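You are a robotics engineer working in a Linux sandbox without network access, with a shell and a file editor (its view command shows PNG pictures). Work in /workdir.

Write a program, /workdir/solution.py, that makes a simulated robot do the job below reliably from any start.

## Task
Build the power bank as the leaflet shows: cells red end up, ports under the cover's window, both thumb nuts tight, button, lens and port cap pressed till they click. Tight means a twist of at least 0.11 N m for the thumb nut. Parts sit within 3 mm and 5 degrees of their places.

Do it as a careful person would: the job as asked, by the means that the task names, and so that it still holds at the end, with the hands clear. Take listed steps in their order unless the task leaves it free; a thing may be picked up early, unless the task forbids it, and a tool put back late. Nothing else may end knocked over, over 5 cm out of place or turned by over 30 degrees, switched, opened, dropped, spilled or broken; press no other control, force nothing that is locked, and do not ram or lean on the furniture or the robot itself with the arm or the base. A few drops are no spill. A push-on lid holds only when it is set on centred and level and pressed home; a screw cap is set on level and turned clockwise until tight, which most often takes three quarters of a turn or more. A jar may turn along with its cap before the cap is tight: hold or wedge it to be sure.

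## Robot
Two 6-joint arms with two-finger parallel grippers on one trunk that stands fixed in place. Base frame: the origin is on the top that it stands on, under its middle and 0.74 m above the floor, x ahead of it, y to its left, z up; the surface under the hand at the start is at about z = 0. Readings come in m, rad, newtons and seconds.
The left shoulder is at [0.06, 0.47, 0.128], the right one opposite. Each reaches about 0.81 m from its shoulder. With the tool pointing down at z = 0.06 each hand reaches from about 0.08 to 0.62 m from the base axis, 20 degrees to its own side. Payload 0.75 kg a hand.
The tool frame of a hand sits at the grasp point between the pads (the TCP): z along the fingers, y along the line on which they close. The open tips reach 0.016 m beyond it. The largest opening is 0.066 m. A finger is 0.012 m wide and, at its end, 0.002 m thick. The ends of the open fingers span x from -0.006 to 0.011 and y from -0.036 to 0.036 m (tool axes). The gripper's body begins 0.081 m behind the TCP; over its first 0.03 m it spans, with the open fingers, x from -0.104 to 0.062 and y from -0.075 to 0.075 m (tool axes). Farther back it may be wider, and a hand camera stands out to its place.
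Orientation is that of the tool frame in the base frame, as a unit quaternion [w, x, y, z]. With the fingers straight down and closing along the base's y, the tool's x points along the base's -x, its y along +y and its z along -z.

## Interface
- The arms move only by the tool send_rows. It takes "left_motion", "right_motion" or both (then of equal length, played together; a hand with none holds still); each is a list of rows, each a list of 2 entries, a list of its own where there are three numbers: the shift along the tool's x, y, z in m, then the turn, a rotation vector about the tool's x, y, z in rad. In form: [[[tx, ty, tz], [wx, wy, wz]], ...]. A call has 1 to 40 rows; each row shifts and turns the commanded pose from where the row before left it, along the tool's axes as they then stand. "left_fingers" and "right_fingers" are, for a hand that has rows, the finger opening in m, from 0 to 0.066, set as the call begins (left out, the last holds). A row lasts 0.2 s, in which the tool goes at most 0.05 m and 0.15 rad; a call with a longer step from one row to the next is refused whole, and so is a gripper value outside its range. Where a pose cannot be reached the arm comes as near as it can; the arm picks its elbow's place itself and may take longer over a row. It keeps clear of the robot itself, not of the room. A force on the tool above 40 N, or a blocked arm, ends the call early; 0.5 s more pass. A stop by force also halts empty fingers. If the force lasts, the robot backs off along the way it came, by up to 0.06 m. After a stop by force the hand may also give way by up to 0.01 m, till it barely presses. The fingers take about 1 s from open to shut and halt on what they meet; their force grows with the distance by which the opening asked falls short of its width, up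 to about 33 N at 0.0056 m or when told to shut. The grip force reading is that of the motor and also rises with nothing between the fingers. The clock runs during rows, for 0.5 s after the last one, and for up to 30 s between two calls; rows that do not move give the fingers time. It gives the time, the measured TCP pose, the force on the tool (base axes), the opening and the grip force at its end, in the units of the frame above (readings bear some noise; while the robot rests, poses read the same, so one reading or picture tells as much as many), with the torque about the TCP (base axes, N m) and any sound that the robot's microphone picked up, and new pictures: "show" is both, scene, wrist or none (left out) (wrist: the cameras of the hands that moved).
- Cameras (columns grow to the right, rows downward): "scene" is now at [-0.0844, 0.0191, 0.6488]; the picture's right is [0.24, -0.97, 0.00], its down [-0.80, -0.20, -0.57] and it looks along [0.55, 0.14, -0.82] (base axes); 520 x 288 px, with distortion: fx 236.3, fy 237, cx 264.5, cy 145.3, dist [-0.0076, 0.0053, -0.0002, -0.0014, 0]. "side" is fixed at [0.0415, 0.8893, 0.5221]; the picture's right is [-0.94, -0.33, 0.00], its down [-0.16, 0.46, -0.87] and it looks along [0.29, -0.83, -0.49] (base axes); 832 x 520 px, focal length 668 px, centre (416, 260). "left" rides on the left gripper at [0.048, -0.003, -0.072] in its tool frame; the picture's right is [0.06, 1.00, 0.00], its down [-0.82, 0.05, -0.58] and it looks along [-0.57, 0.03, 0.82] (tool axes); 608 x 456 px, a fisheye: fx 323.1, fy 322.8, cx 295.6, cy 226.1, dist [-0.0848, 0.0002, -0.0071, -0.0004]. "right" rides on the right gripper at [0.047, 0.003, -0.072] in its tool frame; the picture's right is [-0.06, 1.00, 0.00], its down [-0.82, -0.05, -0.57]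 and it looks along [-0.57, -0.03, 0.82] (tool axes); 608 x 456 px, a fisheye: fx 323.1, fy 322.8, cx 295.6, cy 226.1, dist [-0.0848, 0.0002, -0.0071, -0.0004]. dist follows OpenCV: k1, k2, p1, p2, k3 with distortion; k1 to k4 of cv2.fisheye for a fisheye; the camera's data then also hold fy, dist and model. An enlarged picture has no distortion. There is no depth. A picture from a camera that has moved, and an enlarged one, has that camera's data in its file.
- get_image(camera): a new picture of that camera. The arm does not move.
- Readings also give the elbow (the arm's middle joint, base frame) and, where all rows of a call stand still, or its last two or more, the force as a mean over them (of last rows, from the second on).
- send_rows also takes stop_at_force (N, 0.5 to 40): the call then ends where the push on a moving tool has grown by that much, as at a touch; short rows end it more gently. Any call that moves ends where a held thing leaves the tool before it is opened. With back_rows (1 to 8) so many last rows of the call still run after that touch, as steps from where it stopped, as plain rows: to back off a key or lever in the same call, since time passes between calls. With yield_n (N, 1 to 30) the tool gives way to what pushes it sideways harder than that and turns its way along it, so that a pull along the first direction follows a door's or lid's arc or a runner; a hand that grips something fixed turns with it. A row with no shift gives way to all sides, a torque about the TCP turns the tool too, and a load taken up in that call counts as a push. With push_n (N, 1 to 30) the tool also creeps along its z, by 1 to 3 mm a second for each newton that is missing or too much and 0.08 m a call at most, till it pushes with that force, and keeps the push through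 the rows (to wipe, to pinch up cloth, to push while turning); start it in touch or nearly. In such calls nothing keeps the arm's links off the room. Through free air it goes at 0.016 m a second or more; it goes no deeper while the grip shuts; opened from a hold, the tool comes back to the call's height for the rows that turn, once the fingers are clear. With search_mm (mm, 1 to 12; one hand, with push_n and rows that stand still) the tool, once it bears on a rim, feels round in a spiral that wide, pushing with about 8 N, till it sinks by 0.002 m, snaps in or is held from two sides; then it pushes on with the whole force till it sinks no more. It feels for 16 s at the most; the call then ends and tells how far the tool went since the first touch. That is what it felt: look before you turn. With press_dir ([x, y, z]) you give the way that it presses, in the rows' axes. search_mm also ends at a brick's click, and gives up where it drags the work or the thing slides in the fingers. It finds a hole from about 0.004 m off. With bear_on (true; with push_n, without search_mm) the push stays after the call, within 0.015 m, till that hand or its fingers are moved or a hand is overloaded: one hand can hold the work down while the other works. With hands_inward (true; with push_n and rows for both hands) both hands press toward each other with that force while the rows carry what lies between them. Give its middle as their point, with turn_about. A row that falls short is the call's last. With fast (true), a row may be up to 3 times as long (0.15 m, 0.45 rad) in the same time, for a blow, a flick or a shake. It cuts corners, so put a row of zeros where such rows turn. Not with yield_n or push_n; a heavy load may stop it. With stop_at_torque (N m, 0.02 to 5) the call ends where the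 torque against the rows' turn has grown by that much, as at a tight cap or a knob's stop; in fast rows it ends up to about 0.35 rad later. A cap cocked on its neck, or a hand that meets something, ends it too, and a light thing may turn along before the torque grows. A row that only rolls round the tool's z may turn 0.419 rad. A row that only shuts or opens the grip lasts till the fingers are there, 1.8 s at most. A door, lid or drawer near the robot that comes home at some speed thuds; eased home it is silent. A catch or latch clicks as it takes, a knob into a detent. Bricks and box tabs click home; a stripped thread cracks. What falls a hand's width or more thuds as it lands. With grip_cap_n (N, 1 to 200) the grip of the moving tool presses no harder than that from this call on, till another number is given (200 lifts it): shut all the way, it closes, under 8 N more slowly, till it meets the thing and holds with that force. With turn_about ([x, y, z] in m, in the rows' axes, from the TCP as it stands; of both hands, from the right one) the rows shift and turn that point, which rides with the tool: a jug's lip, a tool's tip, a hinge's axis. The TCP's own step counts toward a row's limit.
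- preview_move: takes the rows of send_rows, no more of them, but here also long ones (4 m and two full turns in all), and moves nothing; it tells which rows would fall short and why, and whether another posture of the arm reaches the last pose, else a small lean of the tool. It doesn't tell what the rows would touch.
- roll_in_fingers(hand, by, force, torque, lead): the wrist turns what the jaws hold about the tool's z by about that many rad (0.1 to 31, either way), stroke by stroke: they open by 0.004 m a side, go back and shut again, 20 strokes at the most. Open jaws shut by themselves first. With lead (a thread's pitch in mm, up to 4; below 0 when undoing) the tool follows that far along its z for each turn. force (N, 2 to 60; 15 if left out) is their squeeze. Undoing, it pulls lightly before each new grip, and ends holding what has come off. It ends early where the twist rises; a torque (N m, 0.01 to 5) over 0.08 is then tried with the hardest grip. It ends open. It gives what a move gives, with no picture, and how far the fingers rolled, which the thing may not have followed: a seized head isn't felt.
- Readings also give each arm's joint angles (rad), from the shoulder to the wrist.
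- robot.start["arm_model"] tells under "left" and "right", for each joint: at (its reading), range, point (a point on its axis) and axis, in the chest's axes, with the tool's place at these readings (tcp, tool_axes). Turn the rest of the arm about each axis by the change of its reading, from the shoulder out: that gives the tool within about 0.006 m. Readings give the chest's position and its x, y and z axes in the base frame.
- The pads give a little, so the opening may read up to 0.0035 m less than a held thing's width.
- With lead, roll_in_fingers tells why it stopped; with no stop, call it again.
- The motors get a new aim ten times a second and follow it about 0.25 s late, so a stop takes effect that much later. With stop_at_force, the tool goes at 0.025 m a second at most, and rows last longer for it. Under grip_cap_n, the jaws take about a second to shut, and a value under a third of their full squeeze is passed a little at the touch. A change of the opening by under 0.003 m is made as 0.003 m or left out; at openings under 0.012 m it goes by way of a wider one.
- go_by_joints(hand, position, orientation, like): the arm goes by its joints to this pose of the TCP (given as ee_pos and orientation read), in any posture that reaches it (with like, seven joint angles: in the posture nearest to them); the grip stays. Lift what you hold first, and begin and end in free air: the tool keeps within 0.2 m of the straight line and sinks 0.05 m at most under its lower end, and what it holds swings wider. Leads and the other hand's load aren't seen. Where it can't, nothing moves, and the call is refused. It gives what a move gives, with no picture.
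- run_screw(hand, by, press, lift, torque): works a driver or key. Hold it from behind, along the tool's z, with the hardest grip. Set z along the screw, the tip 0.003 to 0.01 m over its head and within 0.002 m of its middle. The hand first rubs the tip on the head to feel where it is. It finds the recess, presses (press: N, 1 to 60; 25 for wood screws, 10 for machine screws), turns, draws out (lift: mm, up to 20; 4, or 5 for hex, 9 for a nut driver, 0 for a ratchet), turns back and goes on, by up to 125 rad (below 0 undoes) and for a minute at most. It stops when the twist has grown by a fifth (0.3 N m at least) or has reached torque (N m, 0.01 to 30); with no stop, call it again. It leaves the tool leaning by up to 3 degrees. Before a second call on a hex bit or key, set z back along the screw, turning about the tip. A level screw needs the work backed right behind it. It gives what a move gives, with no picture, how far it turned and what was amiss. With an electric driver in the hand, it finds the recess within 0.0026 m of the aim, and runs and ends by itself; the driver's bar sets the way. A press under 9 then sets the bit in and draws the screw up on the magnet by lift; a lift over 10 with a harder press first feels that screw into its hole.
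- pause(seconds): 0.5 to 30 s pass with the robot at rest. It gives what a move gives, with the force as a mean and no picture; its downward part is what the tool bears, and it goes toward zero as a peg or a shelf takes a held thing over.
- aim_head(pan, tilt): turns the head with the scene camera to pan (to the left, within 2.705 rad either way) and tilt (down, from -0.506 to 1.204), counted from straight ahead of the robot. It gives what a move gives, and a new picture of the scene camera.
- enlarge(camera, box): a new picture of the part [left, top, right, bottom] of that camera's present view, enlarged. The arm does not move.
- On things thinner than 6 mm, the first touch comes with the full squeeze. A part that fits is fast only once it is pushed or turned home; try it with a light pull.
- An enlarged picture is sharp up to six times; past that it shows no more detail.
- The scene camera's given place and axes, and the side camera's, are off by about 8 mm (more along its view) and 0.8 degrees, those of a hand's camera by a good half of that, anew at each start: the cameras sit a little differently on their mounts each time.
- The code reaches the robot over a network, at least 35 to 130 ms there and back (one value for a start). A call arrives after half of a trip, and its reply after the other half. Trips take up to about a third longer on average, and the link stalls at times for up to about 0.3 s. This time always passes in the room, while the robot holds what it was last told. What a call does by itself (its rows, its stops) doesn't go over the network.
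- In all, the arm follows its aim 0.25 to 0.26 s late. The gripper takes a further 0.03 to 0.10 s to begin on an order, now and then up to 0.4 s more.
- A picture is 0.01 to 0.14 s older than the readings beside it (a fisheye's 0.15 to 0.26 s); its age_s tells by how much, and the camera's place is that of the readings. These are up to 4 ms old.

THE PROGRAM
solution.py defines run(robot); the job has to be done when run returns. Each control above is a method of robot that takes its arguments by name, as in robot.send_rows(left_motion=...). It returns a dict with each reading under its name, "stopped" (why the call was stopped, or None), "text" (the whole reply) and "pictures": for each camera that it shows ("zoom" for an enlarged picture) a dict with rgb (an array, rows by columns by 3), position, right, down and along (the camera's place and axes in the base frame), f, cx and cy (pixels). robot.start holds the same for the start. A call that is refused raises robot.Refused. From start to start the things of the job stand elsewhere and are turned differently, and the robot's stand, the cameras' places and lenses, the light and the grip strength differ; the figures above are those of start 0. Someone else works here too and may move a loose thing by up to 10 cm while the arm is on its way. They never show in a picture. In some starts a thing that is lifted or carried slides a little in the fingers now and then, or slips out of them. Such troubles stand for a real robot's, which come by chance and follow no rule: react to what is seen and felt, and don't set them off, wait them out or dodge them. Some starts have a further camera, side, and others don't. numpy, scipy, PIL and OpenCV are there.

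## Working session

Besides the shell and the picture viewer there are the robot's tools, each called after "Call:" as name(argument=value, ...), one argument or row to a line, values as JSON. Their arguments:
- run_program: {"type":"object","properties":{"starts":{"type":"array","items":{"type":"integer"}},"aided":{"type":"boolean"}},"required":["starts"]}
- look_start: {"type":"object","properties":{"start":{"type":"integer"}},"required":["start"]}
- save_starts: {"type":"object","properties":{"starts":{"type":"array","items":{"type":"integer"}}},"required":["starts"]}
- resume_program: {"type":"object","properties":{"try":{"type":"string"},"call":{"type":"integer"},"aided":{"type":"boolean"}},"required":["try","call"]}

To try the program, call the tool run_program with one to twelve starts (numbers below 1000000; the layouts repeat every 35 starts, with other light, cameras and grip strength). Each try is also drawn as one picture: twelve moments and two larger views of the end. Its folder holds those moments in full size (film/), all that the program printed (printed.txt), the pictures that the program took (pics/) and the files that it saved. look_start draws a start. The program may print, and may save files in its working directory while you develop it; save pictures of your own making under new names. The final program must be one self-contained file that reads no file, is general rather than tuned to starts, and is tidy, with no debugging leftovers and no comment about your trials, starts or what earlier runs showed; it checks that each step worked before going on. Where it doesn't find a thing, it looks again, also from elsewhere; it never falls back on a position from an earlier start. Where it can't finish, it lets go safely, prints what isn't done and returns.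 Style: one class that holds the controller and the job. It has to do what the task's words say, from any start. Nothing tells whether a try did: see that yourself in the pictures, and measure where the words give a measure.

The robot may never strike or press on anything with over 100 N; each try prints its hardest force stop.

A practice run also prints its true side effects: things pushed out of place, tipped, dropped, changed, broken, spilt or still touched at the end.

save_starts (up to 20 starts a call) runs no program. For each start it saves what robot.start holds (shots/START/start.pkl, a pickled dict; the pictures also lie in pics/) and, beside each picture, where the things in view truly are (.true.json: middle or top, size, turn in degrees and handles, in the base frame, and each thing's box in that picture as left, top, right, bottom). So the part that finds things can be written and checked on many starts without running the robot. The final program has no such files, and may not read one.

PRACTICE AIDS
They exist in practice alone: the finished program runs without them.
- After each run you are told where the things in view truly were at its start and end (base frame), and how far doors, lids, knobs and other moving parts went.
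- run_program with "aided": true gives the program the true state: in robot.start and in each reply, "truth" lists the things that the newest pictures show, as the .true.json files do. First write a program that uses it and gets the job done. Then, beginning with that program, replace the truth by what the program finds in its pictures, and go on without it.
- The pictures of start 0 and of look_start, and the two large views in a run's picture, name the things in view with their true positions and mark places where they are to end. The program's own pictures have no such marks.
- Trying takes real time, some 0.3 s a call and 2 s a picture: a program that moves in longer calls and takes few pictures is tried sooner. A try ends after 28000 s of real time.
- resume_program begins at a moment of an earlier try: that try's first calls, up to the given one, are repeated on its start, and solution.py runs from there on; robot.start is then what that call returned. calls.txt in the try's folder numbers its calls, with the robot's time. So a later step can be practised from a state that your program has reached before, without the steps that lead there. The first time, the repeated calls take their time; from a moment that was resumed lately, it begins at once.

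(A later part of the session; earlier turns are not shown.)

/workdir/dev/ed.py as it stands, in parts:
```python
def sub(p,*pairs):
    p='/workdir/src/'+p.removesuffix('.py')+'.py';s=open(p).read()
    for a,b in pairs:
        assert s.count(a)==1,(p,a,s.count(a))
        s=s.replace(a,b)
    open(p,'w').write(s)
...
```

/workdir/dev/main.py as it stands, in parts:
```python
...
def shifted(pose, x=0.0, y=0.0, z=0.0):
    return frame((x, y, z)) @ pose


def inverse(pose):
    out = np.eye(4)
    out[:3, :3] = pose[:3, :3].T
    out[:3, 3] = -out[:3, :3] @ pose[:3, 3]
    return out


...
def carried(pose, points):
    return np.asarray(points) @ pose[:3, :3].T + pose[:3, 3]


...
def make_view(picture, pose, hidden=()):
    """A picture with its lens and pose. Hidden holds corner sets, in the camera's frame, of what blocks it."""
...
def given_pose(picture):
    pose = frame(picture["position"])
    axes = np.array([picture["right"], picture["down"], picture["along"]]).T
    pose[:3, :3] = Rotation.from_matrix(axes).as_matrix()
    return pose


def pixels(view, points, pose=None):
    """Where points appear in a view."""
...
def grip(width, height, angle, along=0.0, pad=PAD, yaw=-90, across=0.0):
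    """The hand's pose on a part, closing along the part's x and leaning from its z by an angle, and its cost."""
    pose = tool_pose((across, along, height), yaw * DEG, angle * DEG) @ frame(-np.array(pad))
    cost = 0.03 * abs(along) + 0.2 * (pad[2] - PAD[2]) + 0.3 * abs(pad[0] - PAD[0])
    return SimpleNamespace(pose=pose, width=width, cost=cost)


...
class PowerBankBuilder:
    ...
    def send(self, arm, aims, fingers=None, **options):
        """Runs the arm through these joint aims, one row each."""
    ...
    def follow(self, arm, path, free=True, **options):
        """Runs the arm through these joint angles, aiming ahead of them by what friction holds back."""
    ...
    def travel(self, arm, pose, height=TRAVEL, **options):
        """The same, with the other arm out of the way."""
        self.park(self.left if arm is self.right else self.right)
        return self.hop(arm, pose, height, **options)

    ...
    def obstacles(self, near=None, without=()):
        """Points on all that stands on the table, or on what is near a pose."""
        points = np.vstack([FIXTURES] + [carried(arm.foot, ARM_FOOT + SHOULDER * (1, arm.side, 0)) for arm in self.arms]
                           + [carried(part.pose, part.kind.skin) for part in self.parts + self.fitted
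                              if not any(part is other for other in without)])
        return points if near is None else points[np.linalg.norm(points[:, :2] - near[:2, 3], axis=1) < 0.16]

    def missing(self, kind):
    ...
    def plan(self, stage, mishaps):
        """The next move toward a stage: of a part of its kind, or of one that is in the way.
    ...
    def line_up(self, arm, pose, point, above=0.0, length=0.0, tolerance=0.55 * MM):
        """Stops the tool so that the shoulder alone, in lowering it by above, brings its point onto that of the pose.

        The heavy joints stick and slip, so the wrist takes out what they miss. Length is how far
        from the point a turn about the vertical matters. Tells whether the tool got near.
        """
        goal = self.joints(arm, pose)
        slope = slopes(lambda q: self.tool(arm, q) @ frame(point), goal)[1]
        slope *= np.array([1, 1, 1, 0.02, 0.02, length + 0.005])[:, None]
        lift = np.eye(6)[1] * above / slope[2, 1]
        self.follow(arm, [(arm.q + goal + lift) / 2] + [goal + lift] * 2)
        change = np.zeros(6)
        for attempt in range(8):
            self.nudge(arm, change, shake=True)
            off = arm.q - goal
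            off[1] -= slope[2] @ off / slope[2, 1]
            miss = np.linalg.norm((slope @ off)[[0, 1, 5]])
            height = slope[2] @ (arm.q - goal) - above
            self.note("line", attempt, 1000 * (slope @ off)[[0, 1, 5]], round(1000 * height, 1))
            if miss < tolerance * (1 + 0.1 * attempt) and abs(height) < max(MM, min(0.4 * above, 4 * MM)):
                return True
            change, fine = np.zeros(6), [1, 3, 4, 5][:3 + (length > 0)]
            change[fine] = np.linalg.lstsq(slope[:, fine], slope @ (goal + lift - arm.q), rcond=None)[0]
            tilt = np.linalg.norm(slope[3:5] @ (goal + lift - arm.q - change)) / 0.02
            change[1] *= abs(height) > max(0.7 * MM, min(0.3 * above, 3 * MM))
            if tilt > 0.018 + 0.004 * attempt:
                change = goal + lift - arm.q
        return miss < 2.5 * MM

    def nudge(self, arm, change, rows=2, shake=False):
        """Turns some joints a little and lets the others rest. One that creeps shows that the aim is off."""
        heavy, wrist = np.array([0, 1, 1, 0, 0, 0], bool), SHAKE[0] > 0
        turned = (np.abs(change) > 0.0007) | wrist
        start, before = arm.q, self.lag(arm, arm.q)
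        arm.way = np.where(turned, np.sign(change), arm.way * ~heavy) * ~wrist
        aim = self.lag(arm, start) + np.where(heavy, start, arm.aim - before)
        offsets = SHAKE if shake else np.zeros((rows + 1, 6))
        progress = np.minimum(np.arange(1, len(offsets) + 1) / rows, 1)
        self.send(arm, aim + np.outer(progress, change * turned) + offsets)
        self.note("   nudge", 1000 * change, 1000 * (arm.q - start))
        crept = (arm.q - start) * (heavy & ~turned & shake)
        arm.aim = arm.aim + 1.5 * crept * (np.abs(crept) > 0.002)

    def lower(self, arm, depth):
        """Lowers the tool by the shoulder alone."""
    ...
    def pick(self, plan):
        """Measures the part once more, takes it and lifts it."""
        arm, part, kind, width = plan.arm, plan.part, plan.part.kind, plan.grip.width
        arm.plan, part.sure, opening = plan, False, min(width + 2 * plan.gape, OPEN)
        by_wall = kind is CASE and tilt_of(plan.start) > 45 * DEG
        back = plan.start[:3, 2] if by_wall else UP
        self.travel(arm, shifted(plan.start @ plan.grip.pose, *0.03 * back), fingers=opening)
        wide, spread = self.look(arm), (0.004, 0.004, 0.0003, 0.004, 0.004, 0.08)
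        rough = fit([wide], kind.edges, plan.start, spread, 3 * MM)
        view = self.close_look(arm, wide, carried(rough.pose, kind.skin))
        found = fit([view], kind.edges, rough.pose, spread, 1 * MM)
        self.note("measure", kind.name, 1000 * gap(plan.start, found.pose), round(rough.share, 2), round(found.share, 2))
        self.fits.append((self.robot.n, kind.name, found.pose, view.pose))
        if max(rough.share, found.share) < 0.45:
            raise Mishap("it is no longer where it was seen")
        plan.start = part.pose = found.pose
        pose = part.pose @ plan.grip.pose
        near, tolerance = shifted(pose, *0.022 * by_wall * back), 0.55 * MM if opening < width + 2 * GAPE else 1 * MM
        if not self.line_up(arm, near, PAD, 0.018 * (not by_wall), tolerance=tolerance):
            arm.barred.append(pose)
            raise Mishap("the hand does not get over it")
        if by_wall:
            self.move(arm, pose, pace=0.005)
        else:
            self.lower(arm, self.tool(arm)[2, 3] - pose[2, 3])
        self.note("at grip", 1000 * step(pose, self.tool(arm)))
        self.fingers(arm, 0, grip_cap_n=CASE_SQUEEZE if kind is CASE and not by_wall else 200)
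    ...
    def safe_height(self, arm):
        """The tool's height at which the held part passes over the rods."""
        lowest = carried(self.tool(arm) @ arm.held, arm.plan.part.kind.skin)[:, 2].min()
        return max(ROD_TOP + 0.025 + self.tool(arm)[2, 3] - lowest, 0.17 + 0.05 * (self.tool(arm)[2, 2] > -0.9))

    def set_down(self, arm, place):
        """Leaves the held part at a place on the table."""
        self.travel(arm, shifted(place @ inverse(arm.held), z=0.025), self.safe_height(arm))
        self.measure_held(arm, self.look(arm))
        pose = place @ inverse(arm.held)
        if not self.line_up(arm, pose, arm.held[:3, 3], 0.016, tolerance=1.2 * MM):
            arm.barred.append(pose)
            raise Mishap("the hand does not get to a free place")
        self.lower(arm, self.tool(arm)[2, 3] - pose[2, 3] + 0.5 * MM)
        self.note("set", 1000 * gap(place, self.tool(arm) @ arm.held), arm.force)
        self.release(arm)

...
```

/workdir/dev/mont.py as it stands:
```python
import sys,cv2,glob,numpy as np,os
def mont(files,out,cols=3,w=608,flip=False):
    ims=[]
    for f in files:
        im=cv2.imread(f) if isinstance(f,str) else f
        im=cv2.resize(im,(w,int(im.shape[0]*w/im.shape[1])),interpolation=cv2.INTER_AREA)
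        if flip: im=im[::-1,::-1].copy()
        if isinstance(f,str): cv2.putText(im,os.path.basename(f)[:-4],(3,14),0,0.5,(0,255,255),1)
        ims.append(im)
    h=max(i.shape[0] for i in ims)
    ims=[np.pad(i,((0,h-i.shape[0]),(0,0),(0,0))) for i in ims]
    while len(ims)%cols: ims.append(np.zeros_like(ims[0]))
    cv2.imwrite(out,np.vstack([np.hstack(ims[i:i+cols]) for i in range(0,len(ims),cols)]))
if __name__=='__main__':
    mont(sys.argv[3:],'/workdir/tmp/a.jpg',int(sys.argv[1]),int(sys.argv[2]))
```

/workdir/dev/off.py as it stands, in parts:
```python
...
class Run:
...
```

```bash
cd /workdir; cat dev/off.py | head -120; cat runs/066_start0/solution.py | tail -40
```

```text
import sys,glob,json,pickle,os,time;sys.path.insert(0,'/workdir/dev')
from main import *
from harness import Un,KINDS
from mont import mont
np.set_printoptions(precision=2,suppress=True,linewidth=200)
class Run:
    def __init__(s,d):
        s.d=d=d if '/' in d else sorted(glob.glob('/workdir/runs/'+d))[-1];s.__dict__.update(Un(open(d+'/dev.pkl','rb')).load());s.b=PowerBankBuilder.__new__(PowerBankBuilder);s.b.strokes=0;s.b.leaflet=frame((.505,.15,0));s.arm={a.name:a for a in s.arms};s.look={l['n']:l for l in s.looks}
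        fs=sorted(glob.glob(d+'/pics/*.png'),key=lambda f:int(os.path.basename(f).split('_')[0]));ns=[c[0] for c in s.calls if c[1] in('get_image','enlarge','aim_head')];s.files=dict(zip(ns[::-1],fs[::-1]))
        s.start=int(d.split('start')[-1].split('_')[0])
    def pic(s,n):
        f=s.files[n];p=json.load(open(f[:-4]+'.json'));p['rgb']=cv2.imread(f)[...,::-1].copy();return p
    def view(s,n,final=True):
        l=s.look[n];a=s.arm[l['arm']];m=s.b.mount(a);pose=s.b.tool(a,l['q'])@m if final else l['pose']
        for q,c,_ in a.sightings:
            if final and np.allclose(q,l['q']): pose=c
        v=make_view(s.pic(n),pose,[carried(inverse(m),c) for c in finger_points(l['width'])]);v.centre=l['centre'];v.n=n;v.tool=pose@inverse(m);return v
    def truth(s):
        th=json.load(open(f'/workdir/shots/{s.start%35}/pics/000_scene.true.json'))['things']
        o=[x for x in th if x['name']=='contact plate'][0]['centre'][1]-.01
        for x in th: x['centre'][1]-=o
        return th
def draw(v,model=None,pose=None,scale=1,im=None,col=(255,0,255),mask=False):
    if im is None: im=cv2.resize(v.rgb[...,::-1],None,fx=scale,fy=scale,interpolation=cv2.INTER_CUBIC)
    if mask:
        for c in cv2.findContours(v.clear,cv2.RETR_LIST,cv2.CHAIN_APPROX_NONE)[0]: cv2.polylines(im,[(c*scale).astype(np.int32)],True,(0,255,255),1)
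    if model is not None:
        e,p,n=edges_in(v,model,np.eye(4) if pose is None else pose)
        for q in p: cv2.circle(im,tuple(np.round(((q+.5)*scale-.5)*8).astype(int)),8,col,-1,cv2.LINE_AA,3)
    return im
def plan_view(v,z,lo,hi,g):
    p=grid(lo,hi,g,z);return (*mosaic(v if isinstance(v,list) else [v],p),p)
def ortho(v,c,z,w,h,grain,gain=1):
    im,ok,_=plan_view(v,z,(c[0]-w/2,c[1]-h/2),(c[0]+w/2,c[1]+h/2),grain);return np.clip(im[::-1,::-1,::-1]*gain*(.5+.5*ok[::-1,::-1,None]),0,255).astype(np.uint8)

def recal(r,ns=None):
    for a in r.arms:
        ls=[l for l in r.looks if l['arm']==a.name and l['box'] is None];vs=[r.view(l['n']) for l in ls];a.sightings=[]
        for l,v in zip(ls,vs):
            a.q=l['q'];r.b.look=lambda arm:v;r.b.sight_mat(a,np.eye(18)*1e-9)
        r.b.solve_calibration(a);r.b.solve_calibration(a)
        print(a.name,len(a.sightings),np.array([gap(r.b.tool(a,q)@r.b.mount(a),cam) for q,cam,w in a.sightings]).std(0)*1000);a.sightings=[]

class Final:
    """A final-file run's pictures, with the calibration of a dev run on the same start."""
    def __init__(s,d,dev):
        s.r=Run(dev);s.b=s.r.b;s.d=d='/workdir/runs/'+d
        s.calls={int(l.split()[0]):l.split()[-1] for l in open(d+'/calls.txt')}
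        ns=[n for n,c in s.calls.items() if c in('get_image','enlarge','aim_head')]
        fs=sorted(glob.glob(d+'/pics/*.png'),key=lambda f:int(os.path.basename(f).split('_')[0]));s.files=dict(zip(ns[::-1],fs[::-1]))
    def pic(s,n):
        f=s.files[n];p=json.load(open(f[:-4]+'.json'));p['rgb']=cv2.imread(f)[...,::-1].copy();return p
    def view(s,n,width=.066):
        w=max(k for k in s.files if k<=n and s.calls[k]=='get_image');a=s.r.arm[s.files[w][:-4].split('_')[-1]];m=s.b.mount(a)
        q=joints_for(a.side,given_pose(s.pic(w))@inverse(a.mount))
        v=make_view(s.pic(n),s.b.tool(a,q)@m,[carried(inverse(m),c) for c in finger_points(width)]);v.n=n
        if n!=w: v.centre+=.5*v.focal/323
        return v
    def wides(s,a,b): return [s.view(n) for n in sorted(s.files) if a<=n<=b and s.calls[n]=='get_image' and s.calls.get(n+1)!='enlarge']
import sys; sys.path.insert(0,'/workdir/dev')
from harness import *
def job(b):
    a=b.left;out=[]
    for yaw,lean in((0,0),(-70,0),(-160,0),(20,0)):
        b.hop(a,tool_pose((.30,.36,.2),(yaw-20)*DEG if yaw else 0,lean),fingers=.028);b.read(b.robot.pause(seconds=.5))
        p=b.picture('side');v=make_view(p,given_pose(p));c=pixels(v,carried(b.tool(a),[(0,0,-.11)]))[0]
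        box=np.clip([c[0]-220,c[1]-170,c[0]+220,c[1]+170],0,[832,520,832,520]);z=b.picture('side',box);out.append((z,b.tool(a)))
    pickle.dump(out,open('hand.pkl','wb'))
def run(robot): go(robot,job)
```

```bash
cd /workdir; cat > dev/t90.py <<'E'
from off import *
out=pickle.load(open('/workdir/runs/066_start0/hand.pkl','rb'))
ims=[]
for z,tool in out:
    v=make_view(z,given_pose(z));im=v.rgb[...,::-1].copy()
    print(im.shape,z['f'],tool[:3,3],tool[:3,0])
    def line(a,b,col):
        p=pixels(v,carried(tool,[a,b]));cv2.line(im,tuple(p[0].round().astype(int)),tuple(p[1].round().astype(int)),col,1,cv2.LINE_AA)
    for zz in(-.081,-.111,-.15):
        for y in(-.075,.075): line((-.104,y,zz),(.062,y,zz),(255,0,255))
        for x in(-.104,.062): line((x,-.075,zz),(x,.075,zz),(255,0,255))
    line((0,0,.016),(0,0,-.2),(0,255,255))
    ims.append(im)
h=min(i.shape[0] for i in ims);w=min(i.shape[1] for i in ims)
ims=[i[:h,:w] for i in ims]
cv2.imwrite('/workdir/tmp/a.jpg',np.vstack([np.hstack(ims[:2]),np.hstack(ims[2:])]))
E
cd dev; python3 t90.py
```

```text
(520, 832, 3) 1082.9 [0.3  0.36 0.2 ] [-1.  0.  0.]
(520, 832, 3) 1076.2 [0.3  0.36 0.2 ] [-0.    1.   -0.01]
(520, 832, 3) 1079.5 [0.3  0.36 0.2 ] [ 1. -0.  0.]
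(520, 832, 3) 1086.3 [0.3  0.36 0.2 ] [-1.  0.  0.]
```

View /workdir/tmp/a.jpg

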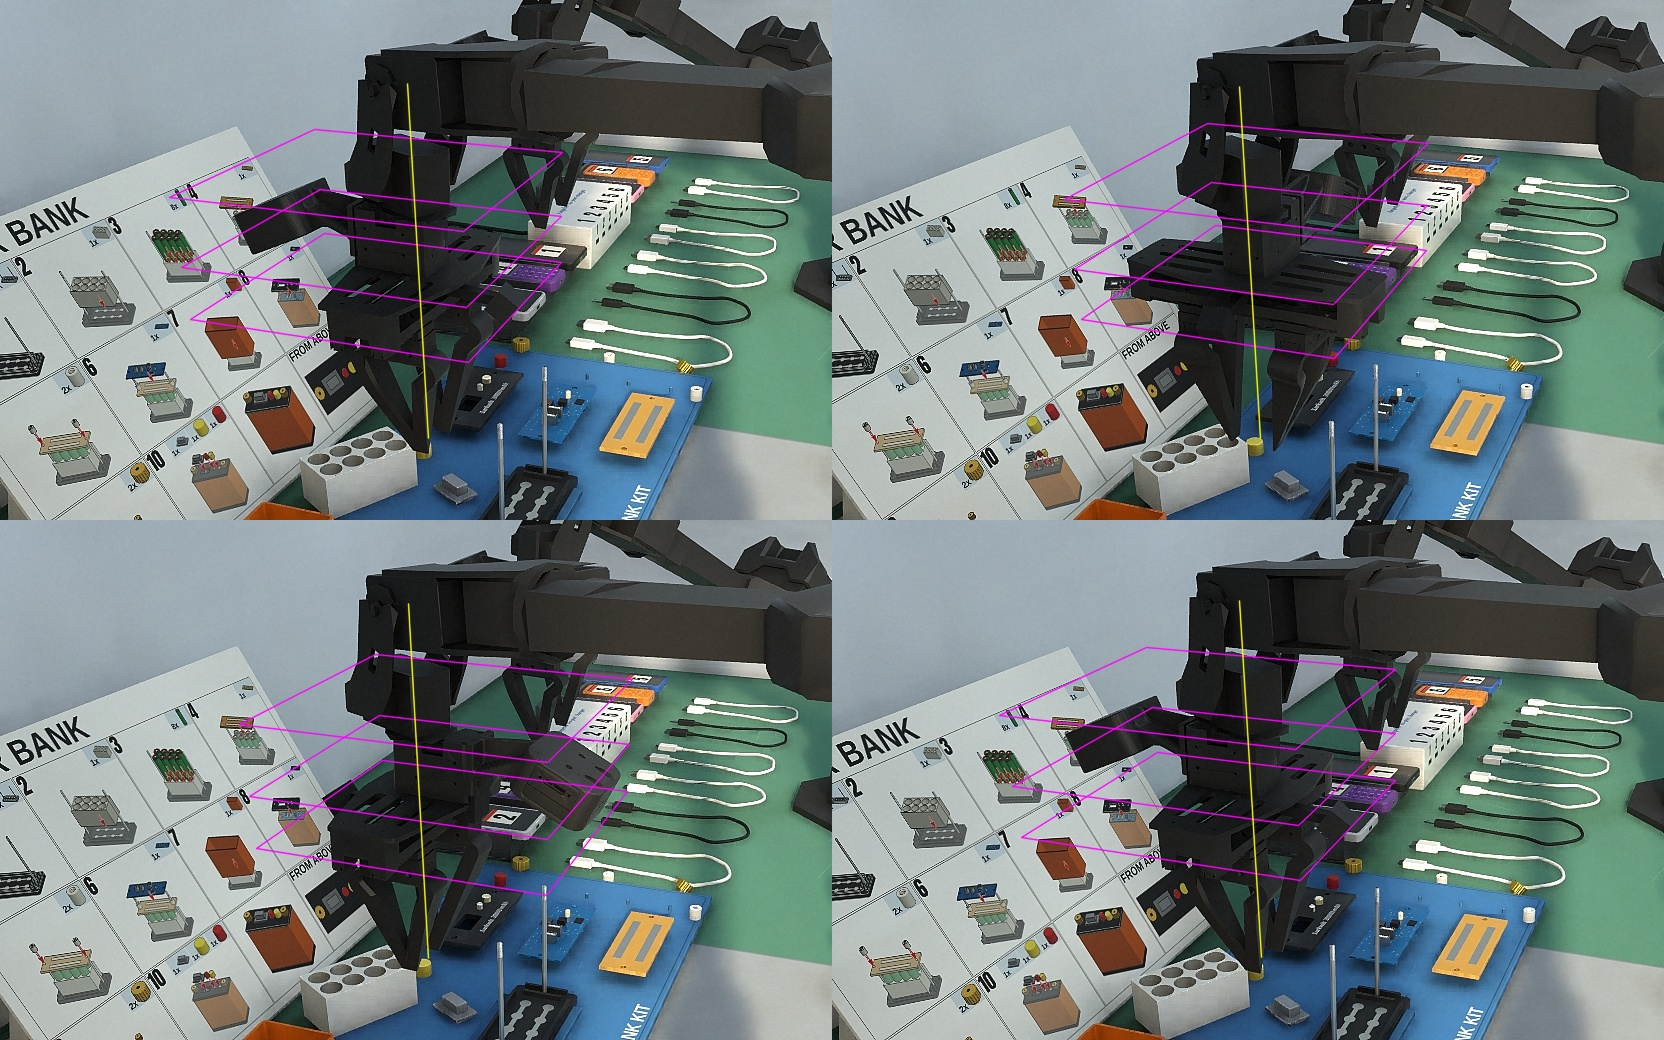

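```bash
cd /workdir; cat dev/show.sh; cat dev/t89.py; sh dev/show.sh 065_start141 535 600 | cut -c1-220 | head -80
```

```text
awk -v a=$2 -v b=$3 '$1+0>=a && $1+0<=b' /workdir/runs/$1/log.txt | grep -v -E "${5:-nudge|level|line }" | cut -c1-${4:-200}
from off import *
import sys
for d in sorted(glob.glob('/workdir/runs/0[456]*_start*')):
    if not os.path.exists(d+'/dev.pkl') or int(d.split('/')[-1][:3])<44: continue
    try: r=Run(d)
    except Exception as e: continue
    last=-9
    for m in r.moves:
        if m['stopped'] and 'force' in m['stopped']:
            if m['n']-last>3:
                a=r.arm[m['arm']];T=r.b.tool(a,m['q']);w=forward(a.side,m['q'])@np.array([0,0,-HAND,1]);w=w[:3]-SHOULDER*(1,a.side,1)
                print(d[-12:],m['n'],m['arm'][0],'q',m['q'],'aim',m['aims'][-1],'F',m['force'],'tcp',(1000*T[:3,3]).round(),'wrist r %.3f z %.3f'%(np.hypot(*w[:2]),w[2]),m['stopped'].split('limit at ')[1][:4])
            last=m['n']
536 held cell [-0.39 -0.09  0.41  7.92 13.83  0.23] 0.92 from plan [  0.27  -0.18   0.15 -15.94  -0.16   0.  ]
539 set [-1.49 -0.68 -0.1   1.15 -4.08  6.07] [-4.6 -0.2  0.4]
551 identify cell [248.61 549.49   9.04] ['cell t90 y60 z9 0.94 164', 'cell t90 y-120 z9 0.84 120', 'cell t0 y180 z32 0.12 -116']
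551 PLAN left cell shift 3.6 alpha 58 [221.47 565.76   9.04] [410. 270.   8.] tilts 32 58
555 measure cell [ 0.02  0.28 -0.96 -0.69 -1.22  1.29] 0.96 1.0
564 MISHAP the hand does not get over it
```

```bash
cd /workdir; sh dev/show.sh 065_start141 470 640 220 "nudge|level" | head -80; cd dev; python3 - <<'E'
from off import *
r=Run('065_start141')
for m in r.moves:
    if 545<=m['n']<=570:
        a=r.arm[m['arm']];T=r.b.tool(a,m['q']);A=r.b.tool(a,m['aims'][-1])
        print(m['n'],m['arm'],m['q'],m['aims'][-1],m['force'],(1000*T[:3,3]).round(),(1000*A[:3,3]).round(),T[:3,2],T[:3,0],str(m['stopped'])[:60])
E
```

```text
470 shut 0.0168 [ 0.55  0.2  -0.28 -0.45 -0.84 -4.67]
475 held cell [-0.08 -0.33 -0.1  -6.65  6.21  0.03] 0.96 from plan [-0.29 -0.78 -0.14 -0.28  9.1   0.  ]
476 stack [-0.6   1.54  0.05 -0.   -0.    0.44] 1.0 40
478 line 0 [-0.97 -0.57 -0.  ] 2.1
479 line 1 [-0.27 -0.91 -0.  ] -1.5
481 line 0 [-1.52  2.56  0.01] -0.3
482 line 1 [0.52 0.37 0.03] 1.0
483 line 2 [-0.63 -0.59  0.03] 1.4
484 line 3 [0.29 0.06 0.02] 1.6
485 in [ 0.22 -0.38 -4.86  4.94  0.14 -1.51] [-2.9  3.2  1.7]
486 down [ 0.68  0.31 -0.61  4.63 -1.73  5.89] [ 0.7 -1.1  5.8] 0.0168
494 stack [-1.08  1.16 -0.01  0.   -0.    1.13] 1.0 48
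494 inspect cell [ 0.77  0.47 -0.8  -6.69  1.52 -1.02] 0.62
494 PLAN left cell shift 3.2 alpha 90 [337.99 506.77   8.84] [221.85 533.75   9.04] tilts 12 0
498 measure cell [  0.12   0.5    0.86  -8.04  -6.86 -22.55] 0.75 0.94
500 line 0 [-1.03  0.64  0.01] -0.5
501 line 1 [0.08 0.56 0.07] -0.3
502 at grip [ 0.52  0.73  0.51 -3.86 -1.15 -4.89]
503 shut 0.0168 [ 0.41  0.74  0.52 -3.88 -1.29 -4.78]
508 held cell [ -0.02   0.27   0.81 -30.01  51.18  -0.92] 0.94 from plan [ 0.24  1.34  0.52 59.33 -0.99 -0.  ]
510 line 0 [-0.59 -1.95 -0.01] 0.9
511 line 1 [ 0.45  0.51 -0.05] 1.0
512 set [  1.67   1.81   1.18  13.22 -13.46  -7.4 ] [-9.6 -1.9  9.6]
522 identify cell [251.78 551.6    9.04] ['cell t90 y-61 z9 0.99 178', 'cell t90 y119 z9 0.99 138', 'cell t0 y180 z32 0.14 -107']
522 PLAN left cell shift 4.0 alpha 90 [279.73 567.09   9.04] [221.85 566.25   9.04] tilts 0 0
526 measure cell [-0.03  0.41 -0.78 -3.55  6.31  1.46] 0.75 0.85
528 line 0 [ 2.49  2.08 -0.  ] 0.5
529 line 1 [-0.46  0.02  0.05] 0.7
530 at grip [-0.85  0.27 -0.23  2.55 10.47 -5.78]
531 shut 0.0168 [-0.58  0.28 -0.19  2.3  12.28 -5.66]
536 held cell [-0.39 -0.09  0.41  7.92 13.83  0.23] 0.92 from plan [  0.27  -0.18   0.15 -15.94  -0.16   0.  ]
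538 line 0 [-0.63  0.67  0.02] -1.7
539 set [-1.49 -0.68 -0.1   1.15 -4.08  6.07] [-4.6 -0.2  0.4]
551 identify cell [248.61 549.49   9.04] ['cell t90 y60 z9 0.94 164', 'cell t90 y-120 z9 0.84 120', 'cell t0 y180 z32 0.12 -116']
551 PLAN left cell shift 3.6 alpha 58 [221.47 565.76   9.04] [410. 270.   8.] tilts 32 58
555 measure cell [ 0.02  0.28 -0.96 -0.69 -1.22  1.29] 0.96 1.0
557 line 0 [-9.2   2.62 -0.14] 25.4
558 line 1 [ 0.67  2.77 -0.16] 18.0
559 line 2 [ 2.45  2.88 -0.15] 16.7
560 line 3 [ 2.66  1.85 -0.12] 15.9
561 line 4 [ 3.02  1.42 -0.09] 15.8
562 line 5 [ 3.94  1.34 -0.09] 15.2
563 line 6 [ 3.32  0.72 -0.09] 15.9
564 line 7 [ 4.74  0.32 -0.04] 14.3
564 MISHAP the hand does not get over it
605 mat [ 0.22 -0.13 -0.09  0.11 -0.08 -0.09] 0.89
614 identify cell [248.   551.     9.04] ['cell t90 y60 z9 0.95 164', 'cell t90 y-120 z9 0.94 126', 'cell t0 y180 z32 0.10 -135']
614 survey case 415 405 54 y-2 t0; cover 418 10 22 y0 t0; plate 251 10 22 y-0 t0; board 331 10 21 y-0 t0; cell 264 367 17 y-92 t90; cell 249 550 9 y60 t90; port cap 438 99 16 y93 t0; button 430 -93 14 y180 t0; lens 381 1
614 PLAN left cell shift 3.5 alpha 50 [221.04 565.78   9.04] [360. 300.   8.] tilts 40 50
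618 measure cell [ 0.27  0.53 -1.14  2.13  3.74  1.16] 0.99 1.0
620 line 0 [-20.64   0.61  -0.15] 49.5
621 line 1 [-14.     0.34  -0.11] 42.5
622 line 2 [-10.21   0.53  -0.1 ] 39.7
623 line 3 [-7.27  0.3  -0.09] 36.9
624 line 4 [-3.57  0.05 -0.07] 33.9
625 line 5 [-2.62  0.28 -0.04] 32.9
626 line 6 [-1.3   0.18 -0.04] 31.5
627 line 7 [-0.8   0.1  -0.03] 31.2
628 at grip [  18.95   13.78  -55.31  -51.47 -175.03  -19.97]
629 shut 0.0 [  18.97   13.73  -55.29  -50.96 -175.63  -20.13]
629 MISHAP the fingers did not close on it
548 left [-0.38 -0.61  2.63 -0.07  1.19 -0.1 ] [-0.38 -0.6   2.63 -0.07  1.18 -0.11] [-1.6  1.5  7.1] [184. 527.  78.] [184. 527.  76.] [-0.06 -0.01 -1.  ] [-0.96 -0.27  0.07] None
552 left [-0.04  0.01  2.23 -0.35  1.37 -0.45] [-0.03  0.08  2.25 -0.36  1.31 -0.4 ] [-1.3  1.5  2.8] [272. 541.  69.] [269. 540.  47.] [-0.44  0.26 -0.86] [-0.74  0.44  0.51] stopped in row 17 (left hand): the force on the tool passed 
556 left [-0.04  0.01  2.24 -0.35  1.3  -0.43] [-0.03  0.07  2.28 -0.37  1.2  -0.36] [-0.7 -0.8  2.3] [281. 541.  62.] [278. 539.  35.] [-0.38  0.26 -0.89] [-0.77  0.44  0.46] stopped in row 3 (left hand): the force on the tool passed i
557 left [-0.04  0.01  2.24 -0.36  1.3  -0.43] [-0.04 -0.    2.23 -0.35  1.3  -0.43] [-3.7  0.7 -3.1] [280. 542.  64.] [283. 541.  65.] [-0.38  0.27 -0.88] [-0.77  0.44  0.47] None
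558 left [-0.05  0.    2.25 -0.36  1.24 -0.43] [-0.03  0.07  2.28 -0.36  1.2  -0.36] [-2.8  0.  -0.1] [286. 543.  57.] [278. 538.  35.] [-0.34  0.26 -0.9 ] [-0.79  0.45  0.42] stopped in row 4 (left hand): the force on the tool passed i
559 left [-0.04  0.    2.25 -0.36  1.23 -0.42] [-0.03  0.07  2.28 -0.37  1.21 -0.37] [-5.   0.6  2.6] [287. 543.  56.] [277. 539.  36.] [-0.33  0.26 -0.91] [-0.79  0.45  0.41] stopped in row 4 (left hand): the force on the tool passed i
560 left [-0.04  0.    2.26 -0.36  1.22 -0.41] [-0.03  0.07  2.28 -0.37  1.21 -0.37] [-4.4  0.   1.6] [287. 542.  55.] [277. 539.  36.] [-0.32  0.26 -0.91] [-0.8   0.44  0.41] stopped in row 4 (left hand): the force on the tool passed i
561 left [-0.04  0.    2.26 -0.36  1.22 -0.4 ] [-0.03  0.07  2.28 -0.37  1.21 -0.37] [-3.8  0.6  1.7] [288. 541.  55.] [277. 539.  36.] [-0.32  0.26 -0.91] [-0.8   0.44  0.41] stopped in row 4 (left hand): the force on the tool passed i
562 left [-0.04  0.    2.26 -0.36  1.21 -0.4 ] [-0.03  0.07  2.28 -0.37  1.21 -0.37] [-2.6  0.3  3.4] [288. 541.  55.] [277. 539.  36.] [-0.32  0.26 -0.91] [-0.8   0.44  0.41] stopped in row 4 (left hand): the force on the tool passed i
563 left [-0.04  0.01  2.25 -0.35  1.23 -0.42] [-0.04  0.09  2.25 -0.35  1.23 -0.4 ] [0.  0.9 4.5] [288. 541.  55.] [281. 540.  37.] [-0.33  0.25 -0.91] [-0.8   0.44  0.41] stopped in row 4 (left hand): the force on the tool passed i
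564 left [-0.04  0.    2.26 -0.36  1.21 -0.39] [-0.03  0.07  2.28 -0.37  1.21 -0.37] [-4.6  0.2  3.2] [289. 540.  54.] [277. 539.  36.] [-0.31  0.26 -0.91] [-0.81  0.43  0.4 ] stopped in row 4 (left hand): the force on the tool passed i
565 left [-0.04 -0.    2.26 -0.36  1.21 -0.39] [-0.04  0.    2.26 -0.36  1.21 -0.39] [-4.2  0.3  0.5] [289. 540.  54.] [289. 540.  54.] [-0.31  0.26 -0.91] [-0.81  0.43  0.4 ] None
566 left [-0.04 -0.06  2.21 -0.34  1.32 -0.44] [-0.04 -0.09  2.2  -0.34  1.32 -0.43] [ 0.1 -1.7 -8.9] [291. 540.  85.] [295. 540.  93.] [-0.31  0.26 -0.92] [-0.81  0.44  0.39] None
567 left [-0.04 -0.21  1.96 -0.33  1.68 -0.54] [-0.03 -0.23  1.96 -0.33  1.68 -0.54] [ 0.9  0.4 -7.8] [292. 539. 194.] [293. 539. 199.] [-0.3   0.25 -0.92] [-0.81  0.44  0.39] None
569 left [ 0.   -0.05  1.78 -0.06  1.83 -0.01] [ 0.   -0.05  1.77 -0.06  1.83 -0.01] [-11.8   0.8  -5.6] [321. 479. 200.] [323. 479. 203.] [-0.41 -0.   -0.91] [-0.91  0.    0.41] None
```

```bash
cd /workdir; cat dev/ed.py; cd dev; python3 - <<'E'
from ed import *
sub('d_find',("""        return points if near is None else points[np.linalg.norm(points[:, :2] - near[:2, 3], axis=1) < 0.16]
""","""        if near is None:
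            return points
        return points[np.linalg.norm(points[:, :2] - near[:2, 3], axis=1) < 0.18 + points[:, 2]]
"""))
sub('f_hand',("""        self.follow(arm, [(arm.q + goal + lift) / 2] + [goal + lift] * 2)
        change = np.zeros(6)
        for attempt in range(8):
            self.nudge(arm, change, shake=True)
""","""        blocked = self.follow(arm, [(arm.q + goal + lift) / 2] + [goal + lift] * 2)["stopped"]
        change = np.zeros(6)
        for attempt in range(8):
            if blocked or self.nudge(arm, change, shake=True)["stopped"]:
                return False
"""),("        return miss < 2.5 * MM\n","        return miss < 2.5 * MM and abs(height) < 6 * MM\n"),
("""        self.send(arm, aim + np.outer(progress, change * turned) + offsets)
""","""        reply = self.send(arm, aim + np.outer(progress, change * turned) + offsets)
"""),("""        arm.aim = arm.aim + 1.5 * crept * (np.abs(crept) > 0.002)
""","""        arm.aim = arm.aim + 1.5 * crept * (np.abs(crept) > 0.002)
        return reply
"""),
("""        self.travel(arm, shifted(plan.start @ plan.grip.pose, *0.03 * back), fingers=opening)
""","""        blocked = self.travel(arm, shifted(plan.start @ plan.grip.pose, *0.03 * back), fingers=opening)["stopped"]
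"""),("        if not self.line_up(arm, near, PAD,","        if blocked or not self.line_up(arm, near, PAD,"),
("""        self.travel(arm, shifted(place @ inverse(arm.held), z=0.025), self.safe_height(arm))
""","""        blocked = self.travel(arm, shifted(place @ inverse(arm.held), z=0.025), self.safe_height(arm))["stopped"]
"""),("        if not self.line_up(arm, pose, arm.held[:3, 3], 0.016","        if blocked or not self.line_up(arm, pose, arm.held[:3, 3], 0.016"))
E
cd ..; sh dev/show.sh 065_start143 620 760 220 "nudge|level" | head -130
```

```text
def sub(p,*pairs):
    p='/workdir/src/'+p.removesuffix('.py')+'.py';s=open(p).read()
    for a,b in pairs:
        assert s.count(a)==1,(p,a,s.count(a))
        s=s.replace(a,b)
    open(p,'w').write(s)
def cut(p,a,b,new):
    p='/workdir/src/'+p.removesuffix('.py')+'.py';s=open(p).read();i=s.index(a);j=s.index(b,i+1) if b else len(s);open(p,'w').write(s[:i]+new+s[j:])
620 line 0 [-1.06 -1.68  0.  ] -0.7
621 line 1 [ 0.75 -0.94 -0.01] -0.4
622 line 2 [-0.26  0.67  0.01] 0.3
624 line 0 [-0.73  0.2   0.03] -0.2
625 line 1 [ 0.53 -0.55  0.02] 0.1
626 line 2 [ 0.26 -0.88  0.02] 0.3
627 line 3 [ 0.78 -0.12  0.03] 0.5
628 line 4 [-0.28  0.49  0.05] 0.6
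629 in [-1.02  1.3  -8.62 22.1  16.29  8.87] [-3.5  6.3 -0.7]
630 down [-0.05 -0.57 -0.65  1.94  3.73  3.61] [ 0.3 -1.8  5.2] 0.0168
636 stack [-0.81  1.25 -0.08 -0.   -0.    1.41] 1.0 48
636 inspect cell [  0.29  -0.01  -0.91  -8.07 -11.79  -0.74] 0.62
636 PLAN left plate fit 4.4 alpha 0 [251.18  10.15  20.49] [307.19 171.25  80.92] tilts 0 0
640 measure plate [-0.08 -0.11 -0.95 -0.63  2.33  0.59] 1.0 1.0
642 line 0 [-0.05  0.91  0.01] -1.1
643 at grip [-0.12  0.83  0.15 -2.93 -0.41 -0.68]
644 shut 0.0428 [-0.06  1.01  0.15 -2.37 -0.76 -2.3 ]
649 held plate [ 0.08 -0.06  0.31 -1.57  0.71 -2.29] 0.99 from plan [ 0.08  0.02  0.46 -1.56  0.7  -2.3 ]
651 line 0 [0.14 0.82 0.15] -0.7
652 line 1 [ 0.54 -0.06  0.16] -0.5
653 in [ 1.16 -0.34 -4.73  7.05  8.82  5.88] [-6.3  6.6  1.6]
654 down [  0.99  -0.89  28.73 -16.83 -15.22   4.13] [-4.9  2.2 -3.9] 0.0428
654 JAM
659 held plate [   0.06    0.28    2.71 -169.14  -49.06    6.85] 0.99 from plan [   0.18    0.27    3.18 -170.77  -47.91    5.95]
661 line 0 [ 3.7  -3.31 -0.06] 10.0
662 line 1 [0.   1.42 0.46] 2.4
663 line 2 [-0.29 -0.35 -0.15] 2.1
664 line 3 [ 0.2   0.05 -0.01] 2.1
665 line 4 [ 0.21 -0.25  0.15] 2.1
666 line 5 [-0.1  -0.31  0.1 ] 2.0
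667 line 6 [ 0.19  0.18 -0.16] 2.1
668 line 7 [-0.21 -0.04  0.01] 2.1
669 in [ 0.19  0.1  -1.74 -1.62  3.16 -0.91] [ 0.2 -0.4  4. ]
670 stir [-0.09  0.21 -3.67  3.83  7.88 -5.6 ] [ 0.2 -0.3  2.8]
671 down [-0.06  0.21  5.28 -8.67 -9.78 -0.43] [ 2.6 -5.2  6.8] 0.0428
671 JAM
676 held plate [-0.01  0.03 -0.01 -1.54  0.48 -0.21] 1.0 from plan [   0.17    0.29    3.16 -172.3   -47.44    5.67]
678 line 0 [-1.17  2.68  0.35] 4.5
679 line 1 [-0.02 -0.29  0.12] 3.8
680 line 2 [ 0.51 -0.19 -0.18] 3.6
681 line 3 [-0.23  0.64  0.03] 3.2
682 line 4 [-0.28 -1.05  0.14] 3.0
683 line 5 [ 0.03  0.37 -0.25] 2.9
684 line 6 [-0.4   0.39  0.15] 2.9
685 line 7 [-0.34 -0.41 -0.04] 2.7
686 in [ 1.71 -0.7  -1.35 -3.09 -2.03 -2.1 ] [-1.5  1.1  3.9]
687 stir [ 1.24 -1.15 -3.69  1.41  1.57  0.38] [-2.   0.7  1.4]
688 down [-0.27  0.41  5.63 -3.9  -7.42  0.83] [ 3.  -3.6  6. ] 0.0428
688 JAM
693 held plate [-0.   -0.    0.    0.07 -0.4  -0.26] 1.0 from plan [   0.17    0.29    3.16 -172.23  -47.87    5.44]
695 line 0 [-1.56  1.58  0.29] 2.5
696 line 1 [-0.5   0.48 -0.01] 2.2
697 line 2 [-0.07  0.14  0.07] 1.9
698 in [-1.33  0.02 -1.27  1.45 -2.6   0.11] [-2.   1.5  3. ]
699 stir [-0.67 -0.59 -3.25  2.86 -3.39 -1.56] [-0.3  0.9  2.4]
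700 stir [-1.01 -0.31 -3.48  5.99 -3.09 -1.25] [-3.8  4.7 -2.1]
701 stir [-0.66 -1.13 -4.17  0.43 -0.51 -1.48] [-0.6  1.2  1.1]
702 down [ -0.83   0.37   4.14  -3.56 -10.92   0.1 ] [ 5.1 -5.8  5.9] 0.0428
702 JAM
707 held plate [-0.   -0.   -0.   -0.52  0.75 -0.21] 1.0 from plan [   0.16    0.29    3.16 -172.74  -47.14    5.16]
709 line 0 [-3.09  2.56  0.31] 1.8
710 line 1 [ 1.06 -0.55 -0.09] 0.9
711 line 2 [-0.94  0.53 -0.01] 1.0
712 line 3 [0.28 0.16 0.  ] 0.7
713 in [-0.62  0.66 -1.87 -3.84 -8.08 -1.49] [-1.1  1.7  4. ]
714 stir [ 0.02  0.38 -3.64 -2.18 -8.44 -3.18] [-0.3 -1.4  2.2]
715 down [-1.49  0.43  4.68 -1.82 -3.96 -1.28] [ 3.3 -3.   5.9] 0.0428
715 JAM
720 held plate [ 0.    0.   -0.01 -0.3   0.73 -0.16] 1.0 from plan [   0.17    0.29    3.14 -173.04  -46.42    4.93]
722 line 0 [-2.43  2.04  0.47] 4.0
723 line 1 [-0.08 -0.41 -0.15] 3.3
724 line 2 [-0.04  0.74 -0.05] 3.5
725 line 3 [-0.62 -0.7   0.21] 2.9
726 line 4 [ 0.35 -0.05 -0.16] 2.8
727 line 5 [-0.55  0.37  0.08] 2.8
728 line 6 [ 0.2   0.41 -0.21] 2.6
729 line 7 [-0.23 -0.06  0.12] 2.0
730 in [-0.11 -1.12 -1.61 -0.96 -4.91  2.54] [-2.   1.6  3.5]
731 stir [ 0.14 -0.94 -3.27 -0.02 -6.   -0.65] [ 1.  -1.9  3.7]
732 stir [ 0.32 -1.06 -3.75  2.1  -7.4   1.08] [ 0.4 -0.5  4.2]
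733 down [-2.55  0.44  4.22 -1.19 -3.92 -1.14] [ 3.2 -2.2  6.3] 0.0428
733 JAM
735 MISHAP it does not go in
741 held plate [ 0.   -0.01  0.01  0.77  0.15 -0.16] 1.0 from plan [   0.17    0.28    3.16 -172.27  -46.29    4.78]
743 line 0 [0.19 0.79 0.  ] -2.8
744 set [ 1.02 -0.2   0.33 -0.93 -2.42  0.81] [-0.7  1.1  6.8]
```

```bash
cd /workdir; python3 - <<'E'
import glob,re,collections
c=collections.Counter();tot=collections.Counter()
for f in sorted(glob.glob('runs/0[456]*_start*/log.txt')):
    kind=None;prev=''
    for l in open(f):
        m=re.match(r'(\d+) PLAN (\w+) (.+?) (fit|shift)',l)
        if m: kind=m.group(3);tot[kind]+=m.group(4)=='fit';first=True
        if 'JAM' in l and first:
            first=False;c[kind]+=1;print(f[5:-8],kind,prev.strip()[:110],'|',l.strip())
        if ' down ' in l or ' in ' in l or ' stir ' in l or 'inspect' in l: prev=l
print(c,tot)
E
```

```text
044_start57 cell 318 in [  2.15  -1.89   0.54  -8.21 -13.97  -2.71] [-5.1  4.1 12.3] | 318 JAM
044_start57 thumb nut 748 stir [ 4.65 -2.94 -1.84  5.03 -7.99 -3.64] [ 2.7 -3.2 15.5] | 748 JAM
044_start61 spacer 557 down [  1.63  -2.96   2.58 -11.13 -10.29  -4.55] [-2.4  2.5  7.5] 0.0107 | 557 JAM
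044_start83 case 673 down [ 2.31 -2.24  4.82 -4.73 -7.79 -9.02] [ 3.4 -2.3  9.6] 0.0578 | 673 JAM
045_start45 cell 297 in [ 0.97 -0.98  0.72 -1.13 -0.66  2.2 ] [-6.8  6.7 11.8] | 297 JAM
045_start70 spacer 531 stir [-0.12 -5.62 -6.73  2.76  7.92 -1.35] [-1.6 -2.3  2.3] | 531 JAM
046_start62 cell 335 in [ 1.   -2.58  0.1  -7.74 -1.58  2.07] [-5.3  7.  10.6] | 335 JAM
046_start62 spacer 525 stir [ 2.51 -3.86  2.02 -3.39 -3.68 -3.67] [ 0.9  0.1 12.8] | 525 JAM
051_start72 cell 362 in [  0.56  -1.81   0.08 -13.75   4.96   8.21] [-4.7  8.8  9.5] | 362 JAM
051_start72 thumb nut 751 stir [  2.13  -5.51  -3.4   -4.64 -10.84  -6.63] [  6.5 -10.3  13.7] | 751 JAM
051_start73 cell 414 in [ 2.   -0.68  0.55 -5.19 -4.53  6.18] [-8.8  8.5  9.8] | 414 JAM
051_start74 cell 302 in [ 1.78 -1.48  1.1  -1.67 -9.37 -3.63] [-7.1  8.2  8.5] | 302 JAM
051_start74 cell 433 in [ 1.49 -0.92  1.41  2.38 -2.79  1.83] [-8.9 10.2 12.5] | 433 JAM
051_start75 cell 335 in [ 2.58 -0.52  0.06  4.62 -0.69  6.08] [-3.4  8.6  6.5] | 335 JAM
051_start76 thumb nut 669 stir [ 6.65 -3.84 -3.41  9.98 -3.09 -2.38] [ 3.3 -2.6  9.8] | 669 JAM
051_start99 spacer 509 stir [-0.2  -5.03 -6.3  -5.66 21.24 11.41] [-0.3 -6.1  3.4] | 509 JAM
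053_start102 cell 251 in [ 0.99 -1.19  0.58  2.52 -5.52 -0.16] [-7.  10.   7.4] | 251 JAM
053_start102 cell 293 in [ 0.52 -1.13  0.35 -6.26 -5.04  0.9 ] [-7.1  6.8  9.2] | 293 JAM
053_start78 cell 306 in [ 1.66 -0.97  2.17 -3.69 -1.25  8.57] [-10.4   8.7  11.3] | 306 JAM
053_start79 cell 278 in [ 1.25 -1.43  1.56 -4.27 -6.17 -3.23] [-7.6  9.1  9.6] | 278 JAM
053_start79 cell 447 in [  1.66  -0.56   1.16   1.73 -12.17 -11.26] [-3.6  6.3 13. ] | 447 JAM
053_start80 cell 242 in [ 1.2  -1.6   0.11  3.84 -3.32 -0.59] [-7.4  8.7  9.5] | 242 JAM
053_start81 cell 391 in [ 3.36 -2.85  0.61 -1.25 -3.18  4.68] [-6.6 10.1  9.7] | 391 JAM
056_start7025 spacer 880 stir [ 4.5  -3.59 -0.41 -8.85 -3.14 10.94] [0.8 1.4 9.8] | 880 JAM
056_start7028 cell 376 in [ 1.06 -1.65  0.11 -3.01 -6.07 -1.5 ] [-3.5  6.1 11.5] | 376 JAM
056_start7028 cell 418 in [ 1.75 -2.61  2.38 -3.25 -5.59  0.89] [-4.1  4.3 13.3] | 418 JAM
056_start7028 spacer 578 stir [ 0.88 -4.08 -5.6   1.54 10.92 -0.2 ] [-2.3 -2.   2. ] | 578 JAM
065_start141 cell 1116 in [ -0.44   0.22  -4.43   6.8   14.09 -11.91] [-3.8  4.9  1.6] | 1116 JAM
065_start143 plate 654 down [  0.99  -0.89  28.73 -16.83 -15.22   4.13] [-4.9  2.2 -3.9] 0.0428 | 654 JAM
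Counter({'cell': 18, 'spacer': 6, 'thumb nut': 3, 'case': 1, 'plate': 1}) Counter({'cell': 462, 'spacer': 108, 'thumb nut': 104, 'cage': 59, 'plate': 57, 'case': 56, 'port cap': 54, 'board': 53, 'cover': 53, 'button': 48, 'lens': 48})
```

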